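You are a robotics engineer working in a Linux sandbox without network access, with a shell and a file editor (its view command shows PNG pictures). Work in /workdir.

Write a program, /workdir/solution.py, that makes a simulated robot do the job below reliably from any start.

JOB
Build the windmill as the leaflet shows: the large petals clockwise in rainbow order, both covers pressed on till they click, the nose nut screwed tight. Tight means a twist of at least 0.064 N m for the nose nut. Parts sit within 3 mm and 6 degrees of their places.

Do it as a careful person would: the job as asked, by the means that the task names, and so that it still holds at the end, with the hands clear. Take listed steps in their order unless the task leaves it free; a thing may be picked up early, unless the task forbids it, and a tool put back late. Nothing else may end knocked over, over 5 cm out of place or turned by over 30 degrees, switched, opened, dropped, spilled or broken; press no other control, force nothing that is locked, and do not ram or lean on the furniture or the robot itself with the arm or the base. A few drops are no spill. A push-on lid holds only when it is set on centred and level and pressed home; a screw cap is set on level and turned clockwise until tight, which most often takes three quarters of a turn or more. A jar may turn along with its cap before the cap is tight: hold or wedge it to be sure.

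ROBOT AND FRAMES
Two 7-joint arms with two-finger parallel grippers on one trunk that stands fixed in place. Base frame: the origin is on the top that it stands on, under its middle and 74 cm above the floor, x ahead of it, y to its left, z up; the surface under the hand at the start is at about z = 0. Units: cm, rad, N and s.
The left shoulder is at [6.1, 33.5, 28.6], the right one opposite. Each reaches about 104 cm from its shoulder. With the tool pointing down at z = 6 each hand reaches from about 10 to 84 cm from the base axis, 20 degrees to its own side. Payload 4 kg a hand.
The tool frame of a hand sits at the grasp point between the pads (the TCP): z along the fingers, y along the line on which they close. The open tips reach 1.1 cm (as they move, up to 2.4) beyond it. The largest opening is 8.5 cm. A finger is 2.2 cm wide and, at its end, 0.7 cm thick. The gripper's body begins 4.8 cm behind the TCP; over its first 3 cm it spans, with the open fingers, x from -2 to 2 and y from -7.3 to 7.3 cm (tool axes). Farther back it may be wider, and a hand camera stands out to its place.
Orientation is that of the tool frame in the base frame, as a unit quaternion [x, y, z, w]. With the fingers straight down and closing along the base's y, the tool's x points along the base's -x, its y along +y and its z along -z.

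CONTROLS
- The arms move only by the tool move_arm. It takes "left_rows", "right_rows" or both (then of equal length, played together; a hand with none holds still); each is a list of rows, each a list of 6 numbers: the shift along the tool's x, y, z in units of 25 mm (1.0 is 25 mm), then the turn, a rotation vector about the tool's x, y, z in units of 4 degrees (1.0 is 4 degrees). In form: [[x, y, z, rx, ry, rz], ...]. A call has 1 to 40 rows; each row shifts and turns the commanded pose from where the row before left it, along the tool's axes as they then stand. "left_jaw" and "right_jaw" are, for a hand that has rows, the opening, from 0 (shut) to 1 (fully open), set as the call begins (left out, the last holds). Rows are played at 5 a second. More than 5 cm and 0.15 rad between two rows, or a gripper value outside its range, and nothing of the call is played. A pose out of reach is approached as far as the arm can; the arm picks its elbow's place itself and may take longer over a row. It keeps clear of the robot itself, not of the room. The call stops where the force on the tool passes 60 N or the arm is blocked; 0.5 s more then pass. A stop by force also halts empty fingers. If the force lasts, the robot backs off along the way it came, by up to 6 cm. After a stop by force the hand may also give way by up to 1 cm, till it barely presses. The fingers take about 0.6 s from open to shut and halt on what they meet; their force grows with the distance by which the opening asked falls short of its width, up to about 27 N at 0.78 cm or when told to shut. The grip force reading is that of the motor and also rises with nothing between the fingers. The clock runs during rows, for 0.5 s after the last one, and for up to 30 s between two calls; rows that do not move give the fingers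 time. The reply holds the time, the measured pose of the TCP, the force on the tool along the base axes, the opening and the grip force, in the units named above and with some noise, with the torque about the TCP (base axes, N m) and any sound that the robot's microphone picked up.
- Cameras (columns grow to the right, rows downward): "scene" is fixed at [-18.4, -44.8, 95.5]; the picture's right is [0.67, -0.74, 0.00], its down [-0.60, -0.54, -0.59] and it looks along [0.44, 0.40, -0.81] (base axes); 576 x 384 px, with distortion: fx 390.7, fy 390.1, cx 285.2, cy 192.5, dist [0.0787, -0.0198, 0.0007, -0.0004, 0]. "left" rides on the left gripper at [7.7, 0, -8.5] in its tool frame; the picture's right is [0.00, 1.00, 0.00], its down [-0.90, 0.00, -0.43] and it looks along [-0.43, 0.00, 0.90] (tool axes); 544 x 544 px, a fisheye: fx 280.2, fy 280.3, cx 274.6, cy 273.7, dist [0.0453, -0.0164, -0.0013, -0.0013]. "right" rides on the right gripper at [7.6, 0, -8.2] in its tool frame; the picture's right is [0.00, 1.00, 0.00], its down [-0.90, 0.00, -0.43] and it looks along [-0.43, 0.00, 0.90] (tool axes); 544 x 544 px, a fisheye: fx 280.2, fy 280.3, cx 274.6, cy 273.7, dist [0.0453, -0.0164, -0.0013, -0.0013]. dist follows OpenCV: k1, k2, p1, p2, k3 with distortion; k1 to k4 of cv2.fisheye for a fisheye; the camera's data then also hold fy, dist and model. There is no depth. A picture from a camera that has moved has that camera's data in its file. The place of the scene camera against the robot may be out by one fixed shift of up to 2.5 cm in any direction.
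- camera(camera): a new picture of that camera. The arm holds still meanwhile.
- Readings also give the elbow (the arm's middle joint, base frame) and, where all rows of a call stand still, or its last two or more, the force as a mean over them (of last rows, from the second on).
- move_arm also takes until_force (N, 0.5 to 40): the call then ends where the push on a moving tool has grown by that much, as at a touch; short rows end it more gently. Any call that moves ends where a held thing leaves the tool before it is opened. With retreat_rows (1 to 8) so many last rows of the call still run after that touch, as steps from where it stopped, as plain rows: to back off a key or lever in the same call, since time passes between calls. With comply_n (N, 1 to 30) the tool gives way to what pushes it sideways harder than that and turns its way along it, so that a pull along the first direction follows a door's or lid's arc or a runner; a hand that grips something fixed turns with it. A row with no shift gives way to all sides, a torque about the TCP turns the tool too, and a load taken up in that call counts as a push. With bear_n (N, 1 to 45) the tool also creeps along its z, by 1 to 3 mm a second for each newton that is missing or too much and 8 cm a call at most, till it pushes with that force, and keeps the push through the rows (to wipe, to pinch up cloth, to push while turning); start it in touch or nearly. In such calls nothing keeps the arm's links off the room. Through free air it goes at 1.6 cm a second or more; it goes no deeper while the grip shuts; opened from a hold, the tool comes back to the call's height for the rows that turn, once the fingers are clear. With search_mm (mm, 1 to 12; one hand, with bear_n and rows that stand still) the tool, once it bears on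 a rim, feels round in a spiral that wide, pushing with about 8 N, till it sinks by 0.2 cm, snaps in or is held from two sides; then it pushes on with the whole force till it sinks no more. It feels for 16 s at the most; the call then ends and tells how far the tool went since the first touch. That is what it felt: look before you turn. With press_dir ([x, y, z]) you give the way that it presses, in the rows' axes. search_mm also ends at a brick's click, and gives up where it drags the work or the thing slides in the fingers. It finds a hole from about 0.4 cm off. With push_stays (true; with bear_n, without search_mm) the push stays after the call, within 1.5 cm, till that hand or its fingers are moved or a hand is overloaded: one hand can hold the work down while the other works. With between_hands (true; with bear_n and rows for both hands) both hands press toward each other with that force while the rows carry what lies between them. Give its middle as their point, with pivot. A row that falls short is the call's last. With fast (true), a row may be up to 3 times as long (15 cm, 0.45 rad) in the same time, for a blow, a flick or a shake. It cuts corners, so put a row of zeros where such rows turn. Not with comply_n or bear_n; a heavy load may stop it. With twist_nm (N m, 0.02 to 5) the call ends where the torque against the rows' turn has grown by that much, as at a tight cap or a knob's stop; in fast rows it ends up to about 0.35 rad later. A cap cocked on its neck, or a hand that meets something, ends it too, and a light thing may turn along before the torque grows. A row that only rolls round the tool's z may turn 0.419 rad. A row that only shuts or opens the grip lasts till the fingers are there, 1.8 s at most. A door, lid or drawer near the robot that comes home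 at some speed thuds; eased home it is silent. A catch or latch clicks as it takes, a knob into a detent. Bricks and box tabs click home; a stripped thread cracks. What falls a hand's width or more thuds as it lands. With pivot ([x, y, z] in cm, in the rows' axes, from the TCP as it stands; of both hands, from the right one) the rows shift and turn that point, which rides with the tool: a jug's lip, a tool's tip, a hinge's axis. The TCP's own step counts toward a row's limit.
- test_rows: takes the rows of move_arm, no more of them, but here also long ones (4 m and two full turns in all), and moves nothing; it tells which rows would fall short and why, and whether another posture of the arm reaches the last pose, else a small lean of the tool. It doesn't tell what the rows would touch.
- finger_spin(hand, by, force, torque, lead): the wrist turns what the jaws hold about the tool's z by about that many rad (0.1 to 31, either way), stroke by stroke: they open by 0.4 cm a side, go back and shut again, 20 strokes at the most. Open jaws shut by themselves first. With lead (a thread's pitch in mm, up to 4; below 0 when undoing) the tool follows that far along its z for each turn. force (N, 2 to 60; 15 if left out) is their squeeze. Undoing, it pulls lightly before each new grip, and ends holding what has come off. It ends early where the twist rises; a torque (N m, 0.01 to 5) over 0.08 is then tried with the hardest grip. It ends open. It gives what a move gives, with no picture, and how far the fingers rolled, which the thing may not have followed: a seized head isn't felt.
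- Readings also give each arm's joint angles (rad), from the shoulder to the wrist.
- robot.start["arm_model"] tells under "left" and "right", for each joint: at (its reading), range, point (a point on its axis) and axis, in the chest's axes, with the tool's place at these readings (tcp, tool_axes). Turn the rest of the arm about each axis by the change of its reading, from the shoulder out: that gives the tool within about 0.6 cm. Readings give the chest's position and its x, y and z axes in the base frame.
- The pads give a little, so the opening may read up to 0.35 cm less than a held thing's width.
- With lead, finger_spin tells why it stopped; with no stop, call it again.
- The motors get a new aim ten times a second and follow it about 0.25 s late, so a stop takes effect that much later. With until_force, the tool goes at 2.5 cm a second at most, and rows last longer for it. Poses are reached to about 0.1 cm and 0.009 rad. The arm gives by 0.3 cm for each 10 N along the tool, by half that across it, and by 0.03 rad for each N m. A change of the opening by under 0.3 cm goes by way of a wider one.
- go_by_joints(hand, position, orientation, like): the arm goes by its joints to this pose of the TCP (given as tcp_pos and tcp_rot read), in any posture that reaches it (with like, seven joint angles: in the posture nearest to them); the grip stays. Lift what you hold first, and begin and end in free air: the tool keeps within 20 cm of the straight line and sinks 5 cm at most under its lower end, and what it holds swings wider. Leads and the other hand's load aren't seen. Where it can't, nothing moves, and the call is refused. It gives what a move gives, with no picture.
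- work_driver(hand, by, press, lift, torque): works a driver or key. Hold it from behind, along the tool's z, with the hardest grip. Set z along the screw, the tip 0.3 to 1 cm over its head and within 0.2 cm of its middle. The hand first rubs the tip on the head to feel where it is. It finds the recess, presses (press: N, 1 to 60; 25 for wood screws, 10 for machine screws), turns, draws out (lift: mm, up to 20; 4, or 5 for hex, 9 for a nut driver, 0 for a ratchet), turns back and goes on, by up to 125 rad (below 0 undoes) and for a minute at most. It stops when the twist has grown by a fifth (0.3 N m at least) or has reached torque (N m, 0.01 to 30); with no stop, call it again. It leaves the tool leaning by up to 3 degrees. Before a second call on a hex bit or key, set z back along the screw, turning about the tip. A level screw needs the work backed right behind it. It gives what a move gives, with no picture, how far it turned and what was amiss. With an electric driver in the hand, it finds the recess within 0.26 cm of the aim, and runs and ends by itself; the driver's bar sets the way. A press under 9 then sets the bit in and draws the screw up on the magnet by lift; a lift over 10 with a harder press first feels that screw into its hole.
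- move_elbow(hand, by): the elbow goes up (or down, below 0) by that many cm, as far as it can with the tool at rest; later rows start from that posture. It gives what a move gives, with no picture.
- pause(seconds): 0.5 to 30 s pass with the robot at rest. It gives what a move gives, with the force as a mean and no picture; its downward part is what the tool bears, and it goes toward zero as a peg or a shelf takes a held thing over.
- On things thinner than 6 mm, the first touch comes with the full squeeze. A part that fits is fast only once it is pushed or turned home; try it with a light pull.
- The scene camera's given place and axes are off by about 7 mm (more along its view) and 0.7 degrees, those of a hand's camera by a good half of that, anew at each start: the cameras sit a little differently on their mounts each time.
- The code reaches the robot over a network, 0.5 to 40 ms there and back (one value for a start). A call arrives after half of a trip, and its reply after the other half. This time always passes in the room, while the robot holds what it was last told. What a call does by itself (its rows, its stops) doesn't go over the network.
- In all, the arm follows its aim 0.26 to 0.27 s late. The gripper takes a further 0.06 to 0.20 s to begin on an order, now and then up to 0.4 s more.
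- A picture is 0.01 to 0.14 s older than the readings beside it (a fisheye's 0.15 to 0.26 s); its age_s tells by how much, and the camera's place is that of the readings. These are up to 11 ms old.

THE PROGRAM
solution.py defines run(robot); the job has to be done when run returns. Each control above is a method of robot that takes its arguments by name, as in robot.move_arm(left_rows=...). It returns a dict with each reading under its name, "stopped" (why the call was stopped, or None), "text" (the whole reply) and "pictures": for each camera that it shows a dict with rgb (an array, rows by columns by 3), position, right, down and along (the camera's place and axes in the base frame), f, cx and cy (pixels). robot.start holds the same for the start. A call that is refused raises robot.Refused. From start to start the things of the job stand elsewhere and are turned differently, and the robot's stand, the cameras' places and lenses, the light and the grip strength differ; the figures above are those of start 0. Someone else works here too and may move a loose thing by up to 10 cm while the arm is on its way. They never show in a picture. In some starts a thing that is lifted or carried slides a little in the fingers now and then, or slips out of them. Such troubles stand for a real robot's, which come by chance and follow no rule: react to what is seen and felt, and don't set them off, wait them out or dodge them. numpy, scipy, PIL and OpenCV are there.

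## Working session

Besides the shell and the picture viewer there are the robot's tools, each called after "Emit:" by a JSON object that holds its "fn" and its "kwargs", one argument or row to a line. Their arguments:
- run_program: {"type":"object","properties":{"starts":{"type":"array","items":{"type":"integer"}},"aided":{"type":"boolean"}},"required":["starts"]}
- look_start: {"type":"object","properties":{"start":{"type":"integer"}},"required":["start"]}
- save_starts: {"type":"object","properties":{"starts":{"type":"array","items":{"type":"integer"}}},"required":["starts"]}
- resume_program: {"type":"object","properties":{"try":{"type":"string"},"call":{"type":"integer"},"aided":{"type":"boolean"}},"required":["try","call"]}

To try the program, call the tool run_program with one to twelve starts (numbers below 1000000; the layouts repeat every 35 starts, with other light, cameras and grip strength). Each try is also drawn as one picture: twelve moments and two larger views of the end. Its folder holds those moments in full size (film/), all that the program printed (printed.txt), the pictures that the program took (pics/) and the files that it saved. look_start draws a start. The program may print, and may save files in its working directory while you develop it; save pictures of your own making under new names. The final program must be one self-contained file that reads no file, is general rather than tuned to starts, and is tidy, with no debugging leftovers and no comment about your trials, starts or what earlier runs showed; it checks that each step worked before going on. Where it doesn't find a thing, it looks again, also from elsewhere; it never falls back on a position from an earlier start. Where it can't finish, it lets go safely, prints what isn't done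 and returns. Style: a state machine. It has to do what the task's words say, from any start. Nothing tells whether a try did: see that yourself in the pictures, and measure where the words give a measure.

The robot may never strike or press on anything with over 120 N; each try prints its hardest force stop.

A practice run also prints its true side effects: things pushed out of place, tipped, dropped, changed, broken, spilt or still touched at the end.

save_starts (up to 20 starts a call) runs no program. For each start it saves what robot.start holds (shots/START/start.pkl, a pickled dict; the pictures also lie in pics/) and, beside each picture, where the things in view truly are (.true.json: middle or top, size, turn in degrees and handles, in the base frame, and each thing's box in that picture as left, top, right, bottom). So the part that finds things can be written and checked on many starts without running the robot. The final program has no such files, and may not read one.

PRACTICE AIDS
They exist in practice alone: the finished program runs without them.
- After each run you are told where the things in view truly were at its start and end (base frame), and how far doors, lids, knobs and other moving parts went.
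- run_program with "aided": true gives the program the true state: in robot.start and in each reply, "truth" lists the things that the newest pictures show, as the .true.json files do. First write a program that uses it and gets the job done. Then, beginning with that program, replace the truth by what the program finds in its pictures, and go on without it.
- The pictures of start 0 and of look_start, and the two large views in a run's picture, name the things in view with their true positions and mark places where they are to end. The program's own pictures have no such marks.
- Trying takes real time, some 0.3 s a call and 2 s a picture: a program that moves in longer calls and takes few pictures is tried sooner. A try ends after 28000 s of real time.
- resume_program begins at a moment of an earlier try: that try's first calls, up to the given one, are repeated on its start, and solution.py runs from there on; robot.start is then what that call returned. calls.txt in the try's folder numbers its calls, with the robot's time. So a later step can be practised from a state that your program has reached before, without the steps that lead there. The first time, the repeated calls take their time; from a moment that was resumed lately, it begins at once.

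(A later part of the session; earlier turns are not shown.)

```bash
cd /workdir && cat src/k_job.py
```

```text
# ----------------------------------------------------------------------------------------------
# The job, as a state machine
# ----------------------------------------------------------------------------------------------

ATTEMPTS = 12
NUT_TWIST, NUT_PITCH_MM = 0.13, 0.8
# Where the left hand looks, the right one opposite: a spot from the axle's foot, a distance, a side and a lean.
OUTLOOKS = [(10, 36, 0, 40, 120, -10), (-12, 34, 0, 38, 60, -10), (-10, 4, 0, 38, 30, -10),
            (0, 0, 9, 20, 70, 20), (0, 0, 9, 20, -70, 20)]
# The offsets at which a part is tried, one after the other, where it catches.
PROBES = [np.zeros(3)] * 2 + [circle(r, 0, 6)[k] for r in (0.14, 0.28) for k in (0, 2, 4, 5, 1, 3)]


class State(enum.Enum):
    """Each state is the method of Job with its name, which returns the next state."""

    (SURVEY, CHOOSE, SEARCH, SHOVE, PICK, DECIDE, HAND_OVER, LAY_DOWN, INSERT, LOWER, PRESS, TIGHTEN, LET_GO,
     INSPECT, RECOVER, FINISH) = range(16)


class Job:
    def __init__(self, robot):
        self.robot, self.bench, self.room = robot, Bench(), Room()
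        self.arms = left, right = Arm(robot, "left", self.room), Arm(robot, "right", self.room)
        left.other, right.other = right, left
        self.random = np.random.default_rng(5)
        self.part = self.arm = self.reach = self.seat = self.aside = None
        self.clearing, self.clear_of_rotor = False, set()
        self.inspection_due, self.clicked = False, set()
        self.attempts, self.searches = collections.Counter(), collections.Counter()
        self.failed_grips = []
        self.setbacks = self.passes = 0
        self.nut_turned = 0.0

    def run(self, state=State.SURVEY):
        while state:
            try:
                state = getattr(self, state.name.lower())()
            except Exception as trouble:  # whatever goes wrong, the hands must let go and get clear
                print(f"{self.part.name if self.part else 'survey'}: {trouble}")
                if state is State.FINISH:
                    return
                if state in (State.PICK, State.HAND_OVER, State.INSERT):
                    self.blame_grip()
                if state in (State.INSERT, State.LOWER, State.PRESS, State.TIGHTEN, State.LET_GO):
                    self.inspection_due = True
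                self.attempts[self.part] += 1
                self.setbacks += 1
                state = State.RECOVER if self.attempts[self.part] < ATTEMPTS else State.FINISH

    def blame_grip(self):
        """Makes the present grip, and those like it, a worse choice for this part from now on."""
        self.failed_grips.append((self.part, self.arm.side, self.arm.grip.pose))

    # Looking

    def screens(self, arm):
        """What may hide things from an arm's camera, besides its own gripper."""
        return [arm.other.gripper] + [a.carried for a in self.arms if a.load]

    def look(self, arm):
        view = arm.look()
        self.bench.notice(view, self.screens(arm))
        return view

    def look_round(self, variation):
        """Pictures of the whole table, and of the axle from near by."""
        views = []
        for arm in self.arms:
            arm.other.park()
            s = arm.chain.sign
            for x, y, z, distance, side, lean in OUTLOOKS:
                dx, dy, more_side, more_lean = variation * self.random.uniform([-9, -9, -70, 0], [9, 9, 70, 35])
                spot = self.room.axle + [x + dx, s * y + dy, z * (1 - variation)]
                views.append(look_at(arm, spot, distance, rad(s * side + more_side), rad(lean + more_lean)))
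        return [view for view in views if view]

    def look_near(self, arm, spot, distance, lean):
        """Pictures of a spot from three sides."""
        arm.other.park()
        views = [look_at(arm, spot, distance, rad(side), rad(lean)) for side in (-70, 70, 180)]
        return [view for view in views if view]

    def survey(self):
        """Finds the cradle, then looks all over the table for the parts."""
        for arm in self.arms:
            arm.camera = Camera(self.robot.start, arm.side)
        views = [View(self.robot.start, arm.camera) for arm in self.arms]
        for view in views:
            mount_from_fingers(view)
        cradle = find_cradle(views)
        for arm in self.arms:
            if not cradle:
                spot = self.random.uniform([25, 0, 0], [40, 25 * arm.chain.sign, 0])
                views += self.look_near(arm, spot, 45, 0)
                cradle = find_cradle(views)
        if not cradle:
            raise Trouble("the cradle is not in sight")
        self.room.axle = cradle.pose[:3, 3]
        views += self.look_round(0.3 if self.attempts[None] else 0)
        if not self.bench.calibrate(cradle, views) and self.attempts[None] < 3:
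            self.bench = Bench()
            raise Trouble("the pictures do not agree on where the axle is")
        self.room.axle, self.room.leaflet = self.bench.foot, self.bench.leaflet.pose
        self.bench.find_parts(views)
        return State.CHOOSE

    def sought(self):
        """The lost parts that are needed now, or that have not yet been looked for twice."""
        return [p for p in self.bench.lost if p is self.part or self.searches[p] < 2]

    def search(self):
        """Looks for a lost part: round the place where it was last seen, else all over."""
        bench, part = self.bench, self.sought()[0]
        spot = bench.last_seen.pop(part, None)
        self.searches[part] += 1
        if spot is None:
            views = self.look_round(1)
        else:
            arm = min(self.arms, key=lambda a: abs(length(spot - a.chain.shoulder) - 45))
            views = self.look_near(arm, spot * [1, 1, 0], 30, 15)
        for view in views:
            bench.notice(view, [])
        lost = bench.lost
        if self.part in lost:
            bench.find_in_seat(self.part, views)
        bench.find_parts(views)
        self.clear_of_rotor -= set(lost)
        for found in set(lost) - set(bench.lost):
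            self.searches[found] = 0
            note("found", found.name, found.middle, np.round(tilt_of(found.pose), 2))  #D
        if part.pose is None and spot is not None:
            bench.shunned.append(spot)
        if self.part.pose is None and part is self.part and spot is None:
            raise Trouble("it is not in sight")
        if self.part.pose is not None and self.part.shape not in (*COVERS, NUT):
            seat, aside, above, lean = bench.off_seat(self.part)
            if max(aside, above) < 0.35 and lean < 0.15:
                self.build_in(seat)
        return State.CHOOSE

    def surroundings(self, arm):
        return neighbours(arm.carried.middle, self.bench.others(), 20) + [arm.other.gripper]

    def check_hold(self, arm, view):
        """Measures how the load sits in the fingers, with the other hand's camera too if it has slid.

        Tells whether the hold is good enough to build the part in."""
        load, others, pads = arm.carried, self.surroundings(arm), arm.tool @ shift(z=1.6)
        snug = -0.5 < arm.opening - arm.grip.width < 0.35
        if support(load, [view], others)[1] < max(0.7 * support(load, [view], [])[1], 25):
            note("hold hidden", snug)  #D
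            return snug
        sight = apply(inverse(pads), view.eye)
        axes = pads @ turn(Y * math.atan2(sight[0], sight[2]))
        held = refine(load, [view], others, HELD * [1, 1, 1, 1, 1 if load.shape is not NUT else 0.01, 1], axes)
        mark = likeness(held, [view], others)
        rival = find_in_hand(load, pads, [view], others)
        slid = likeness(rival, [view], others) > mark + 0.1 and gap(rival.pose, held.pose)[0] > 0.1
        distance, angle = gap(pads, held.pose @ inverse(load.pose) @ pads)
        note("hold", np.round([mark, distance, angle], 2), slid, "%.2f" % likeness(rival, [view], others), arm.opening)  #D
        if mark > (CRISP if load.shape is LARGE_PETAL else LIKELY) and distance < 0.25 and angle < 0.14 and not slid:
            arm.load = held.at(inverse(arm.tool) @ held.pose)
            return snug
        back = arm.other.chain.shoulder - load.middle
        past_finger = 0.8 * arm.tool[:3, 0] - np.sign(back @ arm.tool[:3, 1]) * arm.tool[:3, 1]
        side = math.atan2(*past_finger[1::-1]) - math.atan2(*back[1::-1])
        second = look_at(arm.other, load.middle, 22, side, rad(45))
        arm.other.park()
        return self.find_hold(arm, [view, second] if second else [view]) and snug

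    def find_hold(self, arm, views):
        """Finds the load anew between the pads; tells whether it did."""
        others = self.surroundings(arm) + [arm.gripper]
        seen = find_in_hand(arm.carried, arm.tool @ shift(z=1.6), views, others)
        note("find_hold", len(views), "%.2f" % likeness(seen, views, others), untwist(inverse(arm.tool @ shift(z=1.6)) @ seen.pose @ inverse(arm.carried.pose) @ arm.tool @ shift(z=1.6)).round(2))  #D
        if likeness(seen, views, others) < DOUBTFUL:
            return False
        arm.load = seen.at(inverse(arm.tool) @ seen.pose)
        return seen.shape is not NUT or not arm.grip.fitting or tilt_of(DOWN @ arm.load.pose) < 0.1

    # Planning

    def with_rotor(self, things):
        return things + [Thing("rotor", ROTOR, None, self.bench.axle.pose)]

    def in_the_way(self, part):
        """Whether the windmill will have made the part hard to pick up by the time that its turn comes."""
        bench, now = self.bench, self.bench.others(part)
        if length(part.middle[:2] - bench.foot[:2]) > 30:
            return False
        hub, first_petal = bench.parts[1:3]
        later = now + [hub.at(bench.seats(hub)[0])] if part is first_petal else self.with_rotor(now)
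        if is_covered(part, later):
            return True
        costs = [plan_take(self.arms, part, things)[0] for things in (now, later)]
        return costs[1] > costs[0] + 3

    def building_cost(self, arm, limit):
        """The cost of building the part in from this hold, if need be by way of the other hand."""
        cost = plan_insert(arm, self.part, self.bench, limit).cost
        return min([cost] + [PASSING_COST + entry[0] for entry in (partners(arm) if cost > PASSING_COST else ())])

    def plan(self, part, clearing):
        """Chooses the arm and the grip for a part by all that is to follow, and gives the state that comes next."""
        things, spots = self.bench.others(part), list(free_spots(part, self.bench, part.middle))
        self.part, self.clearing = part, clearing

        def onward(arm, limit):
            failures = sum(p is part and side == arm.side and sum(gap(grip, arm.grip.pose) * np.array([1, 4])) < 1.5
                           for p, side, grip in self.failed_grips)
            limit -= 2 * failures ** 2
            cost, detour = (limit, 0) if clearing else (self.building_cost(arm, limit), RESTING_COST)
            if cost > detour:
                cost = detour + plan_put(arm, *resting_places(arm, spots), things, 6, cost - detour).cost
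            return cost + 2 * failures ** 2 if cost < limit - 1e-6 else np.inf

        cost, arm, grip, reach = plan_take(self.arms, part, things, onward)
        if not arm:
            return State.SHOVE
        self.arm, self.reach, arm.grip = arm, reach, grip
        note("PLAN", part.name, "clearing" * clearing, arm.side, "cost %.1f" % cost, "w", grip.width, "dir", (-grip.pose[:3, 2]).round(2), part.middle.round(0))  #D
        return State.PICK

    def choose(self):
        """The next part in the leaflet's order, after any that the large hub and its petals would shut in."""
        bench = self.bench
        self.part = (bench.waiting or bench.parts[-1:])[0]
        if self.sought():
            return State.SEARCH
        if self.inspection_due and bench.built and bench.built[-1] not in self.clicked:
            return State.INSPECT
        self.inspection_due = False
        if not bench.waiting:
            return State.FINISH
        for part in bench.loose[1:] if self.part.shape in (LARGE_HUB, LARGE_PETAL) else ():
            if part not in self.clear_of_rotor and self.attempts[part] < 4 and self.in_the_way(part):
                return self.plan(part, clearing=True)
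            self.clear_of_rotor.add(part)
        return self.plan(self.part, clearing=False)

    # Handling

    def shove(self):
        """Pushes a part that no grip reaches along the table, into the open."""
        part, bench = self.part, self.bench
        arm, reach, push = plan_shove(self.arms, part, bench.others(part))
        if not arm:
            bench.lose(part)
            raise Trouble("there is no way to pick it up")
        note("shove", part.name, arm.side, reach.cost, push, reach.way[0][:3, 3])  #D
        arm.other.park()
        arm.set_opening(0)
        arm.go(reach.q)
        self.look(arm)
        if part.pose is None:
            raise Trouble("it is no longer where it was")
        bench.lose(part, part.middle + push)
        if arm.glide(*reach.way[-2::-1], step=0.7, until_force=4)["stopped"]:
            raise Trouble("the fingers met something on their way in")
        arm.glide(moved(reach.way[0], push), step=0.4, until_force=8)
        arm.glide(moved(arm.tool, 0.5 * Z - unit(push)), until_force=8)
        arm.rise(5)
        self.attempts[part] += 1
        return State.CHOOSE if self.attempts[part] < ATTEMPTS else State.FINISH

    def pick(self):
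        arm, part, bench, way = self.arm, self.part, self.bench, self.reach.way
        held, nearby = inverse(way[0]) @ part.pose, neighbours(part.middle, bench.loose, 20)
        self.setbacks = self.passes = 0
        arm.other.park()
        arm.set_opening(arm.grip.opening)
        arm.go(self.reach.q)
        views = [self.look(arm)]
        if not set(nearby) & set(bench.lost):
            arm.glide(*way[-2:0:-1], way[0] @ shift(z=-3), until_force=10)
            views.append(self.look(arm))
        if part.pose is not None:
            bench.confirm(part, views)
        if set(nearby) & set(bench.lost):
            raise Trouble("something is no longer where it was")
        place, lift = part.pose, first_lift(part, bench.others(part))
        seat, aside, above, _ = (None, np.inf, 0, 0) if self.clearing else bench.off_seat(part)
        bench.lose(part)
        self.take(arm, place, held)
        if aside < 0.4 and -0.5 < above < gates_of(part.shape)[-1] - 0.2 and arm.grip.fitting:
            self.seat, self.aside, arm.heard = seat, 0 * Z, ""
            return State.TIGHTEN if part.shape is NUT else State.LOWER
        if lift[:2].any():
            arm.glide(moved(arm.tool, lift[2] * Z), moved(arm.tool, lift), until_force=6)
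        arm.rise(5)
        return State.DECIDE

    def take(self, arm, place, held):
        """Moves in on the part and shuts the fingers, which centre and square it between them."""
        target = place @ inverse(held)
        arm.glide(target @ shift(z=-1.8), until_force=8)
        arm.settle(target, until_force=6)
< truncated lines 301-321 >
....passes else PASSING_COST + 3
        self.reach = plan_insert(arm.alone, self.part, self.bench, limit, leeway=0.25)
        if self.reach.way:
            return State.INSERT
        return State.HAND_OVER if self.passes < 2 else State.LAY_DOWN

    def hand_over(self):
        giver, taker, part = self.arm, self.arm.other, self.part
        offers = []
        for cost, grip, relative in partners(giver)[:10]:
            loaded = taker.alone.supposing(load=part.at(inverse(grip.pose)), grip=grip, opening=grip.width)
            offers.append((cost + plan_insert(loaded, part, self.bench, PASSING_COST).cost, grip, relative))
        for _, taker.grip, relative in sorted(offers, key=lambda offer: offer[0])[:4]:
            meeting = plan_pass(giver, relative, taker.grip)
            if meeting:
                break
        else:
            return State.LAY_DOWN
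        (posture, reach), held = meeting, inverse(relative) @ giver.load.pose
        self.passes += 1
        giver.go(posture)
        taker.set_opening(taker.grip.opening)
        taker.go(reach.q)
        taker.glide(*reach.way[-2:0:-1], giver.carried.pose @ inverse(held) @ shift(z=-4), until_force=10)
        expected = giver.load.pose
        if not self.find_hold(giver, [giver.look(), taker.look()]):
            raise Trouble("it is not seen between the hands")
        room = hand_gap(giver.load.pose @ inverse(held), taker.grip.opening, gripper_bulk(giver.opening).cloud)
        if room < 0.1 or gap(expected, giver.load.pose)[1] > 0.3:
            raise Trouble("it has slid too far for the other hand")
        self.take(taker, giver.carried.pose, held)
        self.arm = taker
        self.release(giver, PLAY, 11)
        giver.park()
        return State.DECIDE

    def plan_rest(self):
        """A resting place for the load from which it is easy to go on: (pose, reach, whether it lies stably)."""
        arm, part, bench = self.arm, self.part, self.bench
        seats, costs = resting_places(arm, list(free_spots(part, bench, arm.carried.middle)))
        hassle, plans = self.setbacks * self.random.random(len(costs)), []
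        if self.clearing:
            things, good = self.with_rotor(bench.others()), 3
            onward = lambda hand, limit: 0 if is_handy(hand.grip, part.shape) else np.inf
        else:
            things, good = bench.others(), 7 + PASSING_COST * (part.shape is SMALL_PETAL)
            onward = self.building_cost
        for _ in range(12):
            reach = plan_put(arm.alone, seats, costs + hassle, bench.others(), 6, np.inf)
            if not reach.way:
                break
            seat = seats[reach.choice]
            stable = any(length(seat[2, :3] - rest[2, :3]) < 0.05 for rest in part.shape.rests)
            later = plan_take(self.arms, part.at(seat), things, onward, good + 12)[0] if stable else good
            note("rest?", seat[:2, 3].round(), "%.0f" % np.degrees(yaw_of(seat)), "%.1f %.1f" % (reach.cost, later))  #D
            plans.append((reach.cost - hassle[reach.choice] + later, seat, reach, stable))
            if later <= good or len(plans) > 3 and min(plan[0] for plan in plans) < good + 5:
                break
            hassle += [2 * (distance < 12) + 2 * (angle < 0.6) for distance, angle in (gap(s, seat) for s in seats)]
        if not plans:
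            raise Trouble("there is no place to lay it down")
        return min(plans, key=lambda plan: plan[0])[1:]

    def lay_down(self):
        """Lays the part on a free stretch of the table."""
        arm, part, bench = self.arm, self.part, self.bench
        self.attempts[part] += 1
        if not self.clearing:
            self.blame_grip()
        seat, reach, stable = self.plan_rest()
        arm.other.park()
        arm.go(reach.q)
        arm.glide(*reach.way[-2:0:-1], moved(reach.way[0], 1.5 * Z), until_force=4)
        for _ in range(3):
            if arm.tool[2, 3] > reach.way[0][2, 3] + 0.2:
                arm.glide(moved(reach.way[0], -0.1 * Z), step=0.2, until_force=2.5)
        place = arm.carried.pose
        note("rest", stable, untwist(inverse(seat) @ place).round(2))  #D
        if gap(place, seat)[0] > 0.5 and self.setbacks < 2:
            bench.shunned.append(arm.carried.middle)
            raise Trouble("it has met something above the table")
        bench.place(part, moved(place, -lowest_point(part.shape, place) * Z))
        if not stable or gap(place, seat)[0] > 0.3:
            bench.lose(part)
        self.clear_of_rotor.add(part)
        self.release(arm)
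        self.look(arm)
        arm.rise()
        return State.CHOOSE if self.attempts[part] < ATTEMPTS else State.FINISH

    # Building

    def over_seat(self, height, aside=0 * Z):
        """The tool pose that holds the part at a height above its seat."""
        return moved(self.seat @ inverse(self.arm.load.pose), height * Z + aside)

    @property
    def height(self):
        return (self.arm.carried.pose - self.seat)[2, 3]

    def pass_gate(self, gate, centre):
        """Feels for the way past a place where the part may catch. Gives the offset at which it went through."""
        level = gate
        for probe in PROBES:
            self.arm.settle(self.over_seat(level + 0.3, centre + probe), until_force=6)
            reply = self.arm.glide(self.over_seat(level - 0.45, centre + probe), step=0.15, until_force=4)
            note("gate", np.round(level, 2), np.round(centre + probe, 2)[:2], reply["stopped"], untwist(inverse(self.seat) @ self.arm.carried.pose).round(2))  #D
            if not reply["stopped"]:
                return centre + probe
            level = max(level, self.height - 0.1)
            if level > gate + 0.45:
                break
        raise Trouble("it does not go in")

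    def find_thread(self, gate):
        """Sets the nut on the thread, which is so when it sinks below where its underside meets the axle's tip."""
        arm, tip = self.arm, None
        for probe in [0.7 * arm.tool[:3, 1]] + PROBES:
            arm.settle(self.over_seat(gate + 0.4, probe), until_force=6)
            reply = arm.glide(self.over_seat(gate - 1.1, probe), step=0.15, until_force=4)
            note("thread", probe.round(2)[:2], reply["stopped"], untwist(inverse(self.seat) @ arm.carried.pose).round(2))  #D
            if not reply["stopped"]:
                break
            if tip is not None and self.height < tip - 0.25:
                return
            tip = self.height if tip is None else tip
            arm.glide(moved(arm.tool, 0.5 * Z))
        raise Trouble("it does not go onto the thread")

    def insert(self):
        """Threads the part onto the axle, or sets it into its socket."""
        arm, part, bench, reach = self.arm, self.part, self.bench, self.reach
        gates, self.seat = gates_of(part.shape), bench.seats(part)[reach.choice]
        arm.other.park()
        arm.go(reach.q)
        hover = self.over_seat(gates[0] + 1)
        for way in ([], [t for t in reach.way[-2:0:-1] if t[2, 3] > hover[2, 3] + 1] + [hover]):
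            if way:
                arm.glide(*way, until_force=8)
            view = self.look(arm)
            if not self.check_hold(arm, view):
                raise Trouble("it sits badly in the fingers")
            if way and part.shape in HUBS and not bench.follow_hub(bench.hub_of(part), [view], self.screens(arm)):
                raise Trouble("its hub is not seen on the axle")
            self.seat = bench.seats(part)[reach.choice]
            distance, angle = gap(hover, self.over_seat(gates[0] + 1))
            if distance > 0.8 or angle > 0.2:
                raise Trouble("it or its seat has shifted")
        if part.shape is NUT:
            self.find_thread(gates[0])
            return State.TIGHTEN
        arm.heard, self.aside = "", 0 * Z
        for gate in gates:
            self.aside = self.pass_gate(gate, self.aside)
        return State.LOWER

    def lower(self):
        """Takes the part down to its seat. If it sticks, the grip is loosened so that it can right itself.

        A part that stays stuck is let go: pulling it out would lift what it is wedged in."""
        arm, is_cover = self.arm, self.part.shape in COVERS
        for attempt in range(9):
            if self.height > 1.5:
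                arm.glide(self.over_seat(0.9, self.aside), step=0.5, until_force=6)
            reply = arm.glide(self.over_seat(-0.8, self.aside), step=0.15, until_force=4)
            note("down", untwist(inverse(self.seat) @ arm.carried.pose).round(2), arm.force, arm.heard)  #D
            if not attempt and not reply["stopped"] and not is_cover:
                raise Trouble("there is nothing for it to rest on")
            if self.height < (0.9 if is_cover else 0.3):
                break
            if attempt == 1 and not is_cover:
                arm.set_opening(arm.opening - 0.2)
            arm.rub()
            self.inspection_due = True
        return State.PRESS if is_cover and self.height < 1.3 else State.LET_GO

    def press(self):
        """Presses a cover on till it clicks: first as it is held, then with the fingertips on its plate."""
        arm = self.arm
        self.bench.lose(self.part, self.seat[:3, 3])
        arm.load = None
        for force, gripping in ((10, True), (18, True), (18, False), (30, False), (40, False)):
            if "snap" in arm.heard:
                break
            if not gripping:
                arm.set_opening(arm.grip.width + RELEASE)
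                arm.lower(1.2, 4)
            arm.rub()
            arm.lower(1 + force / 12, force, step=0.2)
            note("press", force, arm.tool[2, 3], arm.force, arm.heard)  #D
            arm.ease()
        return State.LET_GO

    def tighten(self):
        """Screws the nut on till the twist rises, and tries once more to make sure that it turns no further."""
        arm, stops = self.arm, 0
        lowest = self.over_seat(0)[2, 3]
        self.bench.lose(self.part, self.seat[:3, 3])
        arm.load = None
        for _ in range(12):
            reply = arm.call("finger_spin", hand=arm.side, by=9, force=20, torque=NUT_TWIST, lead=NUT_PITCH_MM)
            self.nut_turned += reply["fingers rolled"]
            stops = stops + 1 if "twist" in (reply["stopped"] or "") else 0
            if "nothing" in (reply["stopped"] or ""):
                self.nut_turned = 0
                raise Trouble("it has come off the axle")
            note("spin", reply["fingers rolled"], reply["stopped"], arm.tool[:3, 3] - self.bench.foot, arm.heard)  #D
            if stops > 1 and reply["fingers rolled"] < 0.4:
                return State.LET_GO
            if stops and self.nut_turned < 12:
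                arm.call("finger_spin", hand=arm.side, by=-self.nut_turned - 1, force=20, lead=-NUT_PITCH_MM)
                self.nut_turned = stops = 0
            arm.settle(shift(*self.seat[:2, 3], max(arm.tool[2, 3], lowest)) @ turn(Z * yaw_of(arm.tool @ DOWN)) @ DOWN,
                       until_force=6)
        raise Trouble("it does not get tight")

    def build_in(self, seat):
        self.bench.build_in(self.part, seat)
        if len(self.bench.built) > 2:
            self.room.rotor_top = max(p.cloud[:, 2].max() for p in self.bench.built)

    def let_go(self):
        """Leaves the part in its seat and looks at it. Before a cover goes on, and at the end, all is inspected."""
        arm, part, bench = self.arm, self.part, self.bench
        arm.ease()
        self.build_in(self.seat)
        self.release(arm)
        view = self.look(arm)
        if part.shape in SOCKETS or part.shape in HUBS:
            bench.follow_hub(part if part.shape in SOCKETS else bench.hub_of(part), [view], [])
        if part.shape in COVERS and "snap" in arm.heard:
            self.clicked.add(part)
        elif part.shape in COVERS or not bench.is_seated(part, [view], 0.55, if_hidden=False):
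            self.inspection_due = True
        if not bench.waiting or bench.waiting[0].shape in COVERS:
            self.inspection_due = True
        arm.rise()
        return State.CHOOSE

    def inspect(self):
        """Looks from three sides whether the uppermost parts are in their seats.

        Those that are not count as lost, and what lies under them is inspected next."""
        bench, top = self.bench, self.bench.built[-1]
        views = self.look_near(self.arm, np.r_[bench.foot[:2], top.middle[2]], 22, 35)
        hub = bench.hub_of(top) if top.shape in HUBS else top if top.shape in SOCKETS else None
        if hub:
            bench.follow_hub(hub, views, [])
        for self.part in [p for p in (bench.petals_of(hub) if top.shape in HUBS else [top])
                          if not bench.is_seated(p, views, 0.28, if_hidden=True)]:
            bench.lose(self.part)
        if self.part.pose is None:
            raise Trouble("it is not in its seat")
        self.inspection_due = False
        return State.CHOOSE

    # When things go wrong, and the end

    def recover(self):
        """Gets both hands into free air, the empty one first."""
        for arm in self.arms:
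            if arm.has_dropped:
                self.bench.lose(self.part, arm.carried.middle)
                arm.load = None
        for arm in sorted(self.arms, key=lambda a: a.load is not None):
            arm.ease()
            if not arm.load and arm.clearance(arm.q, arm.hand_balls()) < 0:
                arm.set_opening(max(arm.opening + RELEASE, 2))
                arm.back_off(RETREAT)
            arm.rise(3 if arm.load else 0)
        if not all(arm.route(arm.parked) for arm in self.arms):
            for arm in self.arms * 2:
                with contextlib.suppress(Trouble):
                    arm.park()
        if any(arm.load for arm in self.arms):
            return State.DECIDE
        return State.CHOOSE if self.bench.fixtures else State.SURVEY

    def set_down(self):
        """The last resort with a part in hand: straight down till it touches something."""
        self.arm.lower(max(lowest_point(self.part.shape, self.arm.carried.pose), 0.1), 3, step=0.5)
        self.release(self.arm)
        self.arm.rise()

    def finish(self):
        """Lets go of what is still held, takes the hands away and tells what is not done."""
        for step in (self.recover, self.lay_down, self.set_down):
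            with contextlib.suppress(Trouble):
                if step == self.recover or any(arm.load for arm in self.arms):
                    step()
        for arm in self.arms:
            with contextlib.suppress(Trouble):
                arm.park()
        for cover in self.bench.built:
            if cover.shape in COVERS and cover not in self.clicked:
                print(f"The {cover.name} is down in its seat, but no click was heard.")
        missing = ", ".join(part.name for part in self.bench.waiting)
        print(f"Not built in: {missing}." if missing else "The windmill is built.")


def run(robot):
    Job(robot).run()
```

Emit:
{"fn": "run_program", "kwargs": {
  "starts": [3,2,17,18,19]
}}

```text
start 3: the program ran to its end; ended at 1634 s after 850 calls; force stops 0; side effects: none; picture: runs/021_start3/film.png
truly, at the start (base frame, cm): axle collar middle [28.0, 50.0, 0.7], turned -120.0 degrees; large hub middle [14.9, 66.9, 2.0], turned -6.0 degrees; large petal middle [17.1, 47.3, 1.2], turned 145.0 degrees; large petal middle [4.1, 13.5, 1.2], turned -57.0 degrees; large petal middle [19.1, 22.5, 1.2], turned -166.0 degrees; large petal middle [39.1, 46.7, 1.2], turned 125.0 degrees; large petal middle [27.6, -1.3, 1.6], turned 12.0 degrees; large petal middle [28.9, 33.4, 1.2], turned -8.0 degrees; small hub middle [29.7, -23.9, 2.0], turned -46.0 degrees; small petal middle [54.0, -3.5, 1.4], turned 90.0 degrees; small petal middle [49.6, -12.9, 1.4], turned 7.0 degrees; small petal middle [38.1, 8.8, 1.4], turned 179.0 degrees; large hub cover middle [31.6, 63.5, 0.8], turned -144.0 degrees; small hub cover middle [8.6, -15.7, 0.8], turned -152.0 degrees; nose nut middle [33.2, 15.4, 0.9], turned 17.0 degrees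; leaflet middle [58.1, 47.6, 13.3], turned -90.0 degrees
truly, at the end (base frame, cm): large hub middle [29.1, 22.0, 6.0], turned -102.0 degrees; large petal middle [27.4, 14.3, 6.4], turned -102.0 degrees; large petal middle [21.6, 19.6, 6.4], turned -162.0 degrees; large petal middle [23.3, 27.2, 6.4], turned 138.0 degrees; large petal middle [30.8, 29.6, 6.4], turned 78.0 degrees; large petal middle [36.5, 24.3, 6.4], turned 18.0 degrees; large petal middle [34.8, 16.7, 6.4], turned -42.0 degrees; small hub middle [29.1, 22.0, 11.1], turned 31.0 degrees; small petal middle [29.2, 17.2, 11.1], turned -89.0 degrees; small petal middle [33.2, 24.4, 11.1], turned 31.0 degrees; small petal middle [24.9, 24.3, 11.1], turned 151.0 degrees; large hub cover middle [29.1, 22.0, 8.3], turned -173.0 degrees; small hub cover middle [29.1, 22.0, 13.4], turned 0.0 degrees; nose nut middle [29.0, 22.0, 15.2], turned 21.0 degrees
The windmill is built.

start 2: the program ran to its end; ended at 1524 s after 763 calls; force stops 0; side effects: none; picture: runs/021_start2/film.png
truly, at the start (base frame, cm): axle collar middle [29.9, 22.9, 0.7], turned -13.0 degrees; large hub middle [20.6, 29.6, 2.0], turned 165.0 degrees; large petal middle [23.3, -6.0, 1.2], turned -83.0 degrees; large petal middle [16.5, -61.2, 1.2], turned 9.0 degrees; large petal middle [41.9, -36.6, 2.9], turned -90.0 degrees; large petal middle [45.2, 2.6, 1.4], turned 54.0 degrees; large petal middle [33.4, -36.6, 2.9], turned -90.0 degrees; large petal middle [40.9, 22.6, 1.2], turned 108.0 degrees; small hub middle [45.0, -57.5, 2.0], turned 34.0 degrees; small petal middle [68.1, -27.2, 1.4], turned -4.0 degrees; small petal middle [36.3, -22.8, 1.4], turned -157.0 degrees; small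 petal middle [58.7, -22.9, 1.4], turned -17.0 degrees; large hub cover middle [43.3, 37.0, 0.8], turned -155.0 degrees; small hub cover middle [25.7, -49.3, 0.8], turned -168.0 degrees; nose nut middle [15.0, -14.5, 0.9], turned 37.0 degrees; leaflet middle [64.4, 12.5, 13.3], turned -92.0 degrees
truly, at the end (base frame, cm): large hub middle [34.0, -13.0, 6.0], turned 168.0 degrees; large petal middle [41.7, -14.7, 6.4], turned -12.0 degrees; large petal middle [36.4, -20.4, 6.4], turned -72.0 degrees; large petal middle [28.7, -18.7, 6.4], turned -132.0 degrees; large petal middle [26.4, -11.3, 6.4], turned 168.0 degrees; large petal middle [31.7, -5.5, 6.4], turned 108.0 degrees; large petal middle [39.3, -7.2, 6.4], turned 48.0 degrees; small hub middle [34.0, -13.0, 11.1], turned 105.0 degrees; small petal middle [30.7, -16.4, 11.1], turned -135.0 degrees; small petal middle [38.7, -14.2, 11.1], turned -15.0 degrees; small petal middle [32.8, -8.4, 11.1], turned 105.0 degrees; large hub cover middle [34.0, -13.0, 8.3], turned -84.0 degrees; small hub cover middle [34.0, -13.0, 13.4], turned -38.0 degrees; nose nut middle [34.0, -13.0, 15.2], turned 63.0 degrees
small petal 1: it has slipped out of the fingers
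small petal 1: it has slipped out of the fingers
The windmill is built.

start 17: the program ran to its end; ended at 1539 s after 814 calls; force stops 0; side effects: none; picture: runs/021_start17/film.png
truly, at the start (base frame, cm): axle collar middle [51.1, -29.4, 0.7], turned 97.0 degrees; large hub middle [12.2, 20.0, 2.0], turned 3.0 degrees; large petal middle [27.1, -7.9, 1.2], turned 130.0 degrees; large petal middle [23.5, -28.1, 1.2], turned 1.0 degrees; large petal middle [33.2, -45.1, 1.2], turned -58.0 degrees; large petal middle [37.6, 15.4, 1.2], turned 69.0 degrees; large petal middle [51.0, -52.3, 1.2], turned -43.0 degrees; large petal middle [13.2, -14.5, 1.2], turned 177.0 degrees; small hub middle [10.1, -43.8, 2.0], turned 53.0 degrees; small petal middle [21.9, -45.6, 1.4], turned -48.0 degrees; small petal middle [38.7, -9.4, 1.4], turned -51.0 degrees; small petal middle [46.8, -41.1, 1.1], turned -110.0 degrees; large hub cover middle [30.1, 28.7, 0.8], turned 80.0 degrees; small hub cover middle [29.7, -56.6, 0.8], turned -81.0 degrees; nose nut middle [36.3, -24.9, 0.9], turned 137.0 degrees; windmill stick middle [42.1, -18.0, 8.0], turned -90.0 degrees
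truly, at the end (base frame, cm): large hub middle [29.0, -18.1, 6.0], turned -12.0 degrees; large petal middle [36.6, -19.8, 6.4], turned -12.0 degrees; large petal middle [31.3, -25.5, 6.4], turned -72.0 degrees; large petal middle [23.7, -23.8, 6.4], turned -132.0 degrees; large petal middle [21.4, -16.3, 6.4], turned 168.0 degrees; large petal middle [26.7, -10.6, 6.4], turned 108.0 degrees; large petal middle [34.3, -12.3, 6.4], turned 48.0 degrees; small hub middle [29.0, -18.0, 11.1], turned 59.0 degrees; small petal middle [24.2, -18.0, 11.1], turned 179.0 degrees; small petal middle [31.4, -22.2, 11.1], turned -61.0 degrees; small petal middle [31.5, -13.9, 11.1], turned 59.0 degrees; large hub cover middle [29.0, -18.1, 8.3], turned 142.0 degrees; small hub cover middle [29.0, -18.0, 13.4], turned 21.0 degrees; nose nut middle [29.0, -18.0, 15.2], turned 158.0 degrees
The windmill is built.

start 18: the program ran to its end; ended at 1468 s after 744 calls; force stops 0; side effects: none; picture: runs/021_start18/film.png
truly, at the start (base frame, cm): axle collar middle [26.4, 23.1, 0.7], turned 106.0 degrees; large hub middle [35.9, 26.9, 2.0], turned -75.0 degrees; large petal middle [33.6, 40.6, 2.9], turned 90.0 degrees; large petal middle [27.3, 8.8, 1.2], turned -11.0 degrees; large petal middle [32.2, -17.4, 1.2], turned 123.0 degrees; large petal middle [13.3, 59.9, 1.2], turned 83.0 degrees; large petal middle [8.7, 13.8, 1.2], turned 107.0 degrees; large petal middle [18.0, 47.7, 1.2], turned -4.0 degrees; small hub middle [20.8, -27.2, 2.0], turned -175.0 degrees; small petal middle [63.7, -13.2, 1.4], turned -148.0 degrees; small petal middle [52.0, -13.9, 1.4], turned -154.0 degrees; small petal middle [58.5, 8.8, 1.4], turned 89.0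 degrees; large hub cover middle [43.4, 58.1, 0.8], turned 145.0 degrees; small hub cover middle [13.2, -4.4, 0.8], turned 104.0 degrees; nose nut middle [20.3, -11.9, 0.9], turned 31.0 degrees; windmill stick middle [47.1, 17.0, 8.0], turned -90.0 degrees
truly, at the end (base frame, cm): large hub middle [34.0, 17.0, 6.0], turned -51.0 degrees; large petal middle [41.8, 18.0, 6.4], turned 9.0 degrees; large petal middle [38.8, 10.8, 6.4], turned -51.0 degrees; large petal middle [31.1, 9.7, 6.4], turned -111.0 degrees; large petal middle [26.3, 15.9, 6.4], turned -171.0 degrees; large petal middle [29.2, 23.1, 6.4], turned 129.0 degrees; large petal middle [37.0, 24.2, 6.4], turned 69.0 degrees; small hub middle [34.0, 17.0, 11.1], turned -136.0 degrees; small petal middle [38.6, 15.7, 11.1], turned -16.0 degrees; small petal middle [32.8, 21.6, 11.1], turned 104.0 degrees; small petal middle [30.6, 13.6, 11.1], turned -136.0 degrees; large hub cover middle [34.0, 17.0, 8.3], turned 130.0 degrees; small hub cover middle [34.0, 17.0, 13.4], turned 14.0 degrees; nose nut middle [34.0, 17.0, 15.2], turned 96.0 degrees
small petal 2: it has slipped out of the fingers
The windmill is built.

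start 19: the program ran to its end; ended at 1434 s after 740 calls; force stops 0; side effects: mill petal small is still touched; picture: runs/021_start19/film.png
truly, at the start (base frame, cm): axle collar middle [33.5, -2.2, 0.7], turned 97.0 degrees; large hub middle [29.2, 30.9, 2.0], turned -155.0 degrees; large petal middle [23.9, -13.6, 1.2], turned 174.0 degrees; large petal middle [26.7, -41.2, 1.2], turned -113.0 degrees; large petal middle [39.1, -38.7, 1.2], turned -64.0 degrees; large petal middle [25.2, 19.5, 1.2], turned -179.0 degrees; large petal middle [6.7, -18.7, 1.2], turned -104.0 degrees; large petal middle [15.0, 6.5, 1.2], turned 108.0 degrees; small hub middle [12.9, -45.1, 2.0], turned -167.0 degrees; small petal middle [42.0, -7.0, 1.4], turned -149.0 degrees; small petal middle [37.7, -24.6, 1.4], turned 36.0 degrees; small petal middle [55.0, -41.2, 1.4], turned -75.0 degrees; large hub cover middle [41.9, 15.7, 0.8], turned 57.0 degrees; small hub cover middle [47.3, -56.7, 0.8], turned -22.0 degrees; nose nut middle [22.9, -27.3, 0.9], turned 70.0 degrees; windmill stick middle [47.1, -13.0, 8.0], turned -90.0 degrees
truly, at the end (base frame, cm): large hub middle [34.0, -13.1, 6.0], turned -149.0 degrees; large petal middle [40.8, -17.0, 6.4], turned -29.0 degrees; large petal middle [34.0, -20.9, 6.4], turned -89.0 degrees; large petal middle [27.2, -17.0, 6.4], turned -149.0 degrees; large petal middle [27.3, -9.1, 6.4], turned 151.0 degrees; large petal middle [34.0, -5.2, 6.4], turned 91.0 degrees; large petal middle [40.8, -9.2, 6.4], turned 31.0 degrees; small hub middle [34.0, -13.0, 11.1], turned -150.0 degrees; small petal middle [35.0, -52.0, 1.4], turned -119.0 degrees; small petal middle [36.9, -11.6, 17.4],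 turned 69.0 degrees; small petal middle [38.2, -15.3, 11.1], turned -30.0 degrees; large hub cover middle [34.0, -13.1, 8.3], turned 39.0 degrees; small hub cover middle [47.3, -56.7, 0.8], turned -22.0 degrees; nose nut middle [22.9, -27.3, 0.9], turned 70.0 degrees; windmill stick middle [47.1, -13.0, 8.0], turned -90.0 degrees; leaflet middle [61.5, 20.5, 13.3], turned -94.0 degrees
collar: something is no longer where it was
small petal 2: it has slipped out of the fingers
small petal 2: there is no way to pick it up
small petal 2: it is not in sight
small petal 2: it is not in sight
small petal 2: it is not in sight
small petal 2: it is not in sight
```

```bash
cd /workdir && python3 summ.py 021 | grep -v "refused\|thread \[-\?0\.[1-9]" | cut -c1-220 | head -150
```

```text
== 021_start2
84 TROUBLE it has slipped out of the fingers <small petal 1 clearing right>
95 found small petal 1 [ 35.973 -22.137 1.4 ] 1.41 
111 ! go_by_joints ['heard: thud'] <small petal 1 clearing right>
111 TROUBLE it has slipped out of the fingers 
112 ! go_by_joints ['stopped (right hand): the held thing left the tool; the commanded pose is now the measured one'] 
121 found small petal 1 [ 51.112 -45.171 1.411] 1.42 
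507 PLAN small petal 2  right cost 24.2 w 1.2 dir [0. 0.99 0.1 ] [ 59. -23. 1.] <small petal 2 right>
570 PLAN small petal 3  right cost 23.7 w 1.2 dir [0. 0.99 0.1 ] [ 68. -27. 1.] <small petal 3 right>
624 gate 1.71 [0. 0.] STOP6 [ 0.09 0.03 1.67 0. -0. -0. ] 
689 press 10 16.2 [ 0.9 -0.1 1.9] <small cover right>
692 press 18 16.1 [-2. -0.6 0.5] snap 
726 thread [ 0.49 -0.5 ] STOP5 [ 0.14 -0.69 1.01 -0. 0.01 -0. ] <nose nut left>
732 thread [0. 0.] STOP10 [-0.04 -0.02 0.41 -0. -0. -0. ] 
749 seated? nose nut 0.61 145 [ 0.05 -0.15 0.47] [ 0.02 -0.01 0.01] 
761 real 1551 cpu 194 MB 380 
== 021_start3
240 found red petal [20.443 49.628 1.121] 0.68 <large hub left>
281 seated? red petal 0.63 155 [0.17 0.36 0.29] [-0.01 0.08 -0.02] <red petal left>
816 thread [0. 0.] STOP8 [ 0.07 0.05 0.45 -0. 0. 0. ] 
836 seated? nose nut 0.67 144 [-0.09 0.08 0.51] [-0.02 -0.08 0.01] 
847 real 1574 cpu 195 MB 368 
== 021_start17
166 confirm 0.41 278 0.83 [-0.01 -0.02 -0.02 0.01 -0. 0.01] <small petal 1 clearing right>
773 thread [-0. 0.7] STOP6 [ 0.12 0.68 0.99 -0.01 -0. 0. ] <nose nut right>
777 thread [0. 0.] STOP10 [ 0.02 0.08 0.39 -0. -0. 0. ] 
811 real 1489 cpu 198 MB 365 
== 021_start18
130 gate 10.24 [0. 0.] STOP6 [ 0.11 -0. 10.29 0. -0. -0. ] <large hub right>
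505 TROUBLE it has slipped out of the fingers <small petal 2 right>
516 found small petal 2 [ 63.591 -12.931 1.42 ] 1.4 
542 find_hold 2 0.79 [-0.03 -0.03 0.32 0. -0.02 0.02] <small petal 2 right>
713 thread [0. 0.] STOP9 [ 0.02 0.01 0.55 0. -0. -0. ] 
732 seated? nose nut 0.76 145 [ 0.03 -0.17 0.42] [-0.01 -0.02 -0.02] 
742 real 1460 cpu 186 MB 368 
== 021_start19
45 TROUBLE something is no longer where it was <collar left>
59 found collar [41.442 2.427 0.7 ] 0.0 
105 confirm 0.27 172 0.77 [-0. 0.01 -0.01 -0. -0. -0. ] <small petal 2 clearing left>
182 PLAN red petal  right cost 27.8 w 1.17 dir [-0.41 -0. 0.91] [ 24. -14. 1.] <red petal right>
567 ! go_by_joints ['stopped (right hand): the held thing left the tool; the commanded pose is now the measured one'] <small petal 2 right>
567 TROUBLE it has slipped out of the fingers 
577 found small petal 2 [ 36.064 -16.191 7.779] 0.69 
577 TROUBLE there is no way to pick it up 
623 TROUBLE it is not in sight 
660 TROUBLE it is not in sight 
700 TROUBLE it is not in sight 
740 TROUBLE it is not in sight 
740 stop 
740 real 1355 cpu 221 MB 375 
```

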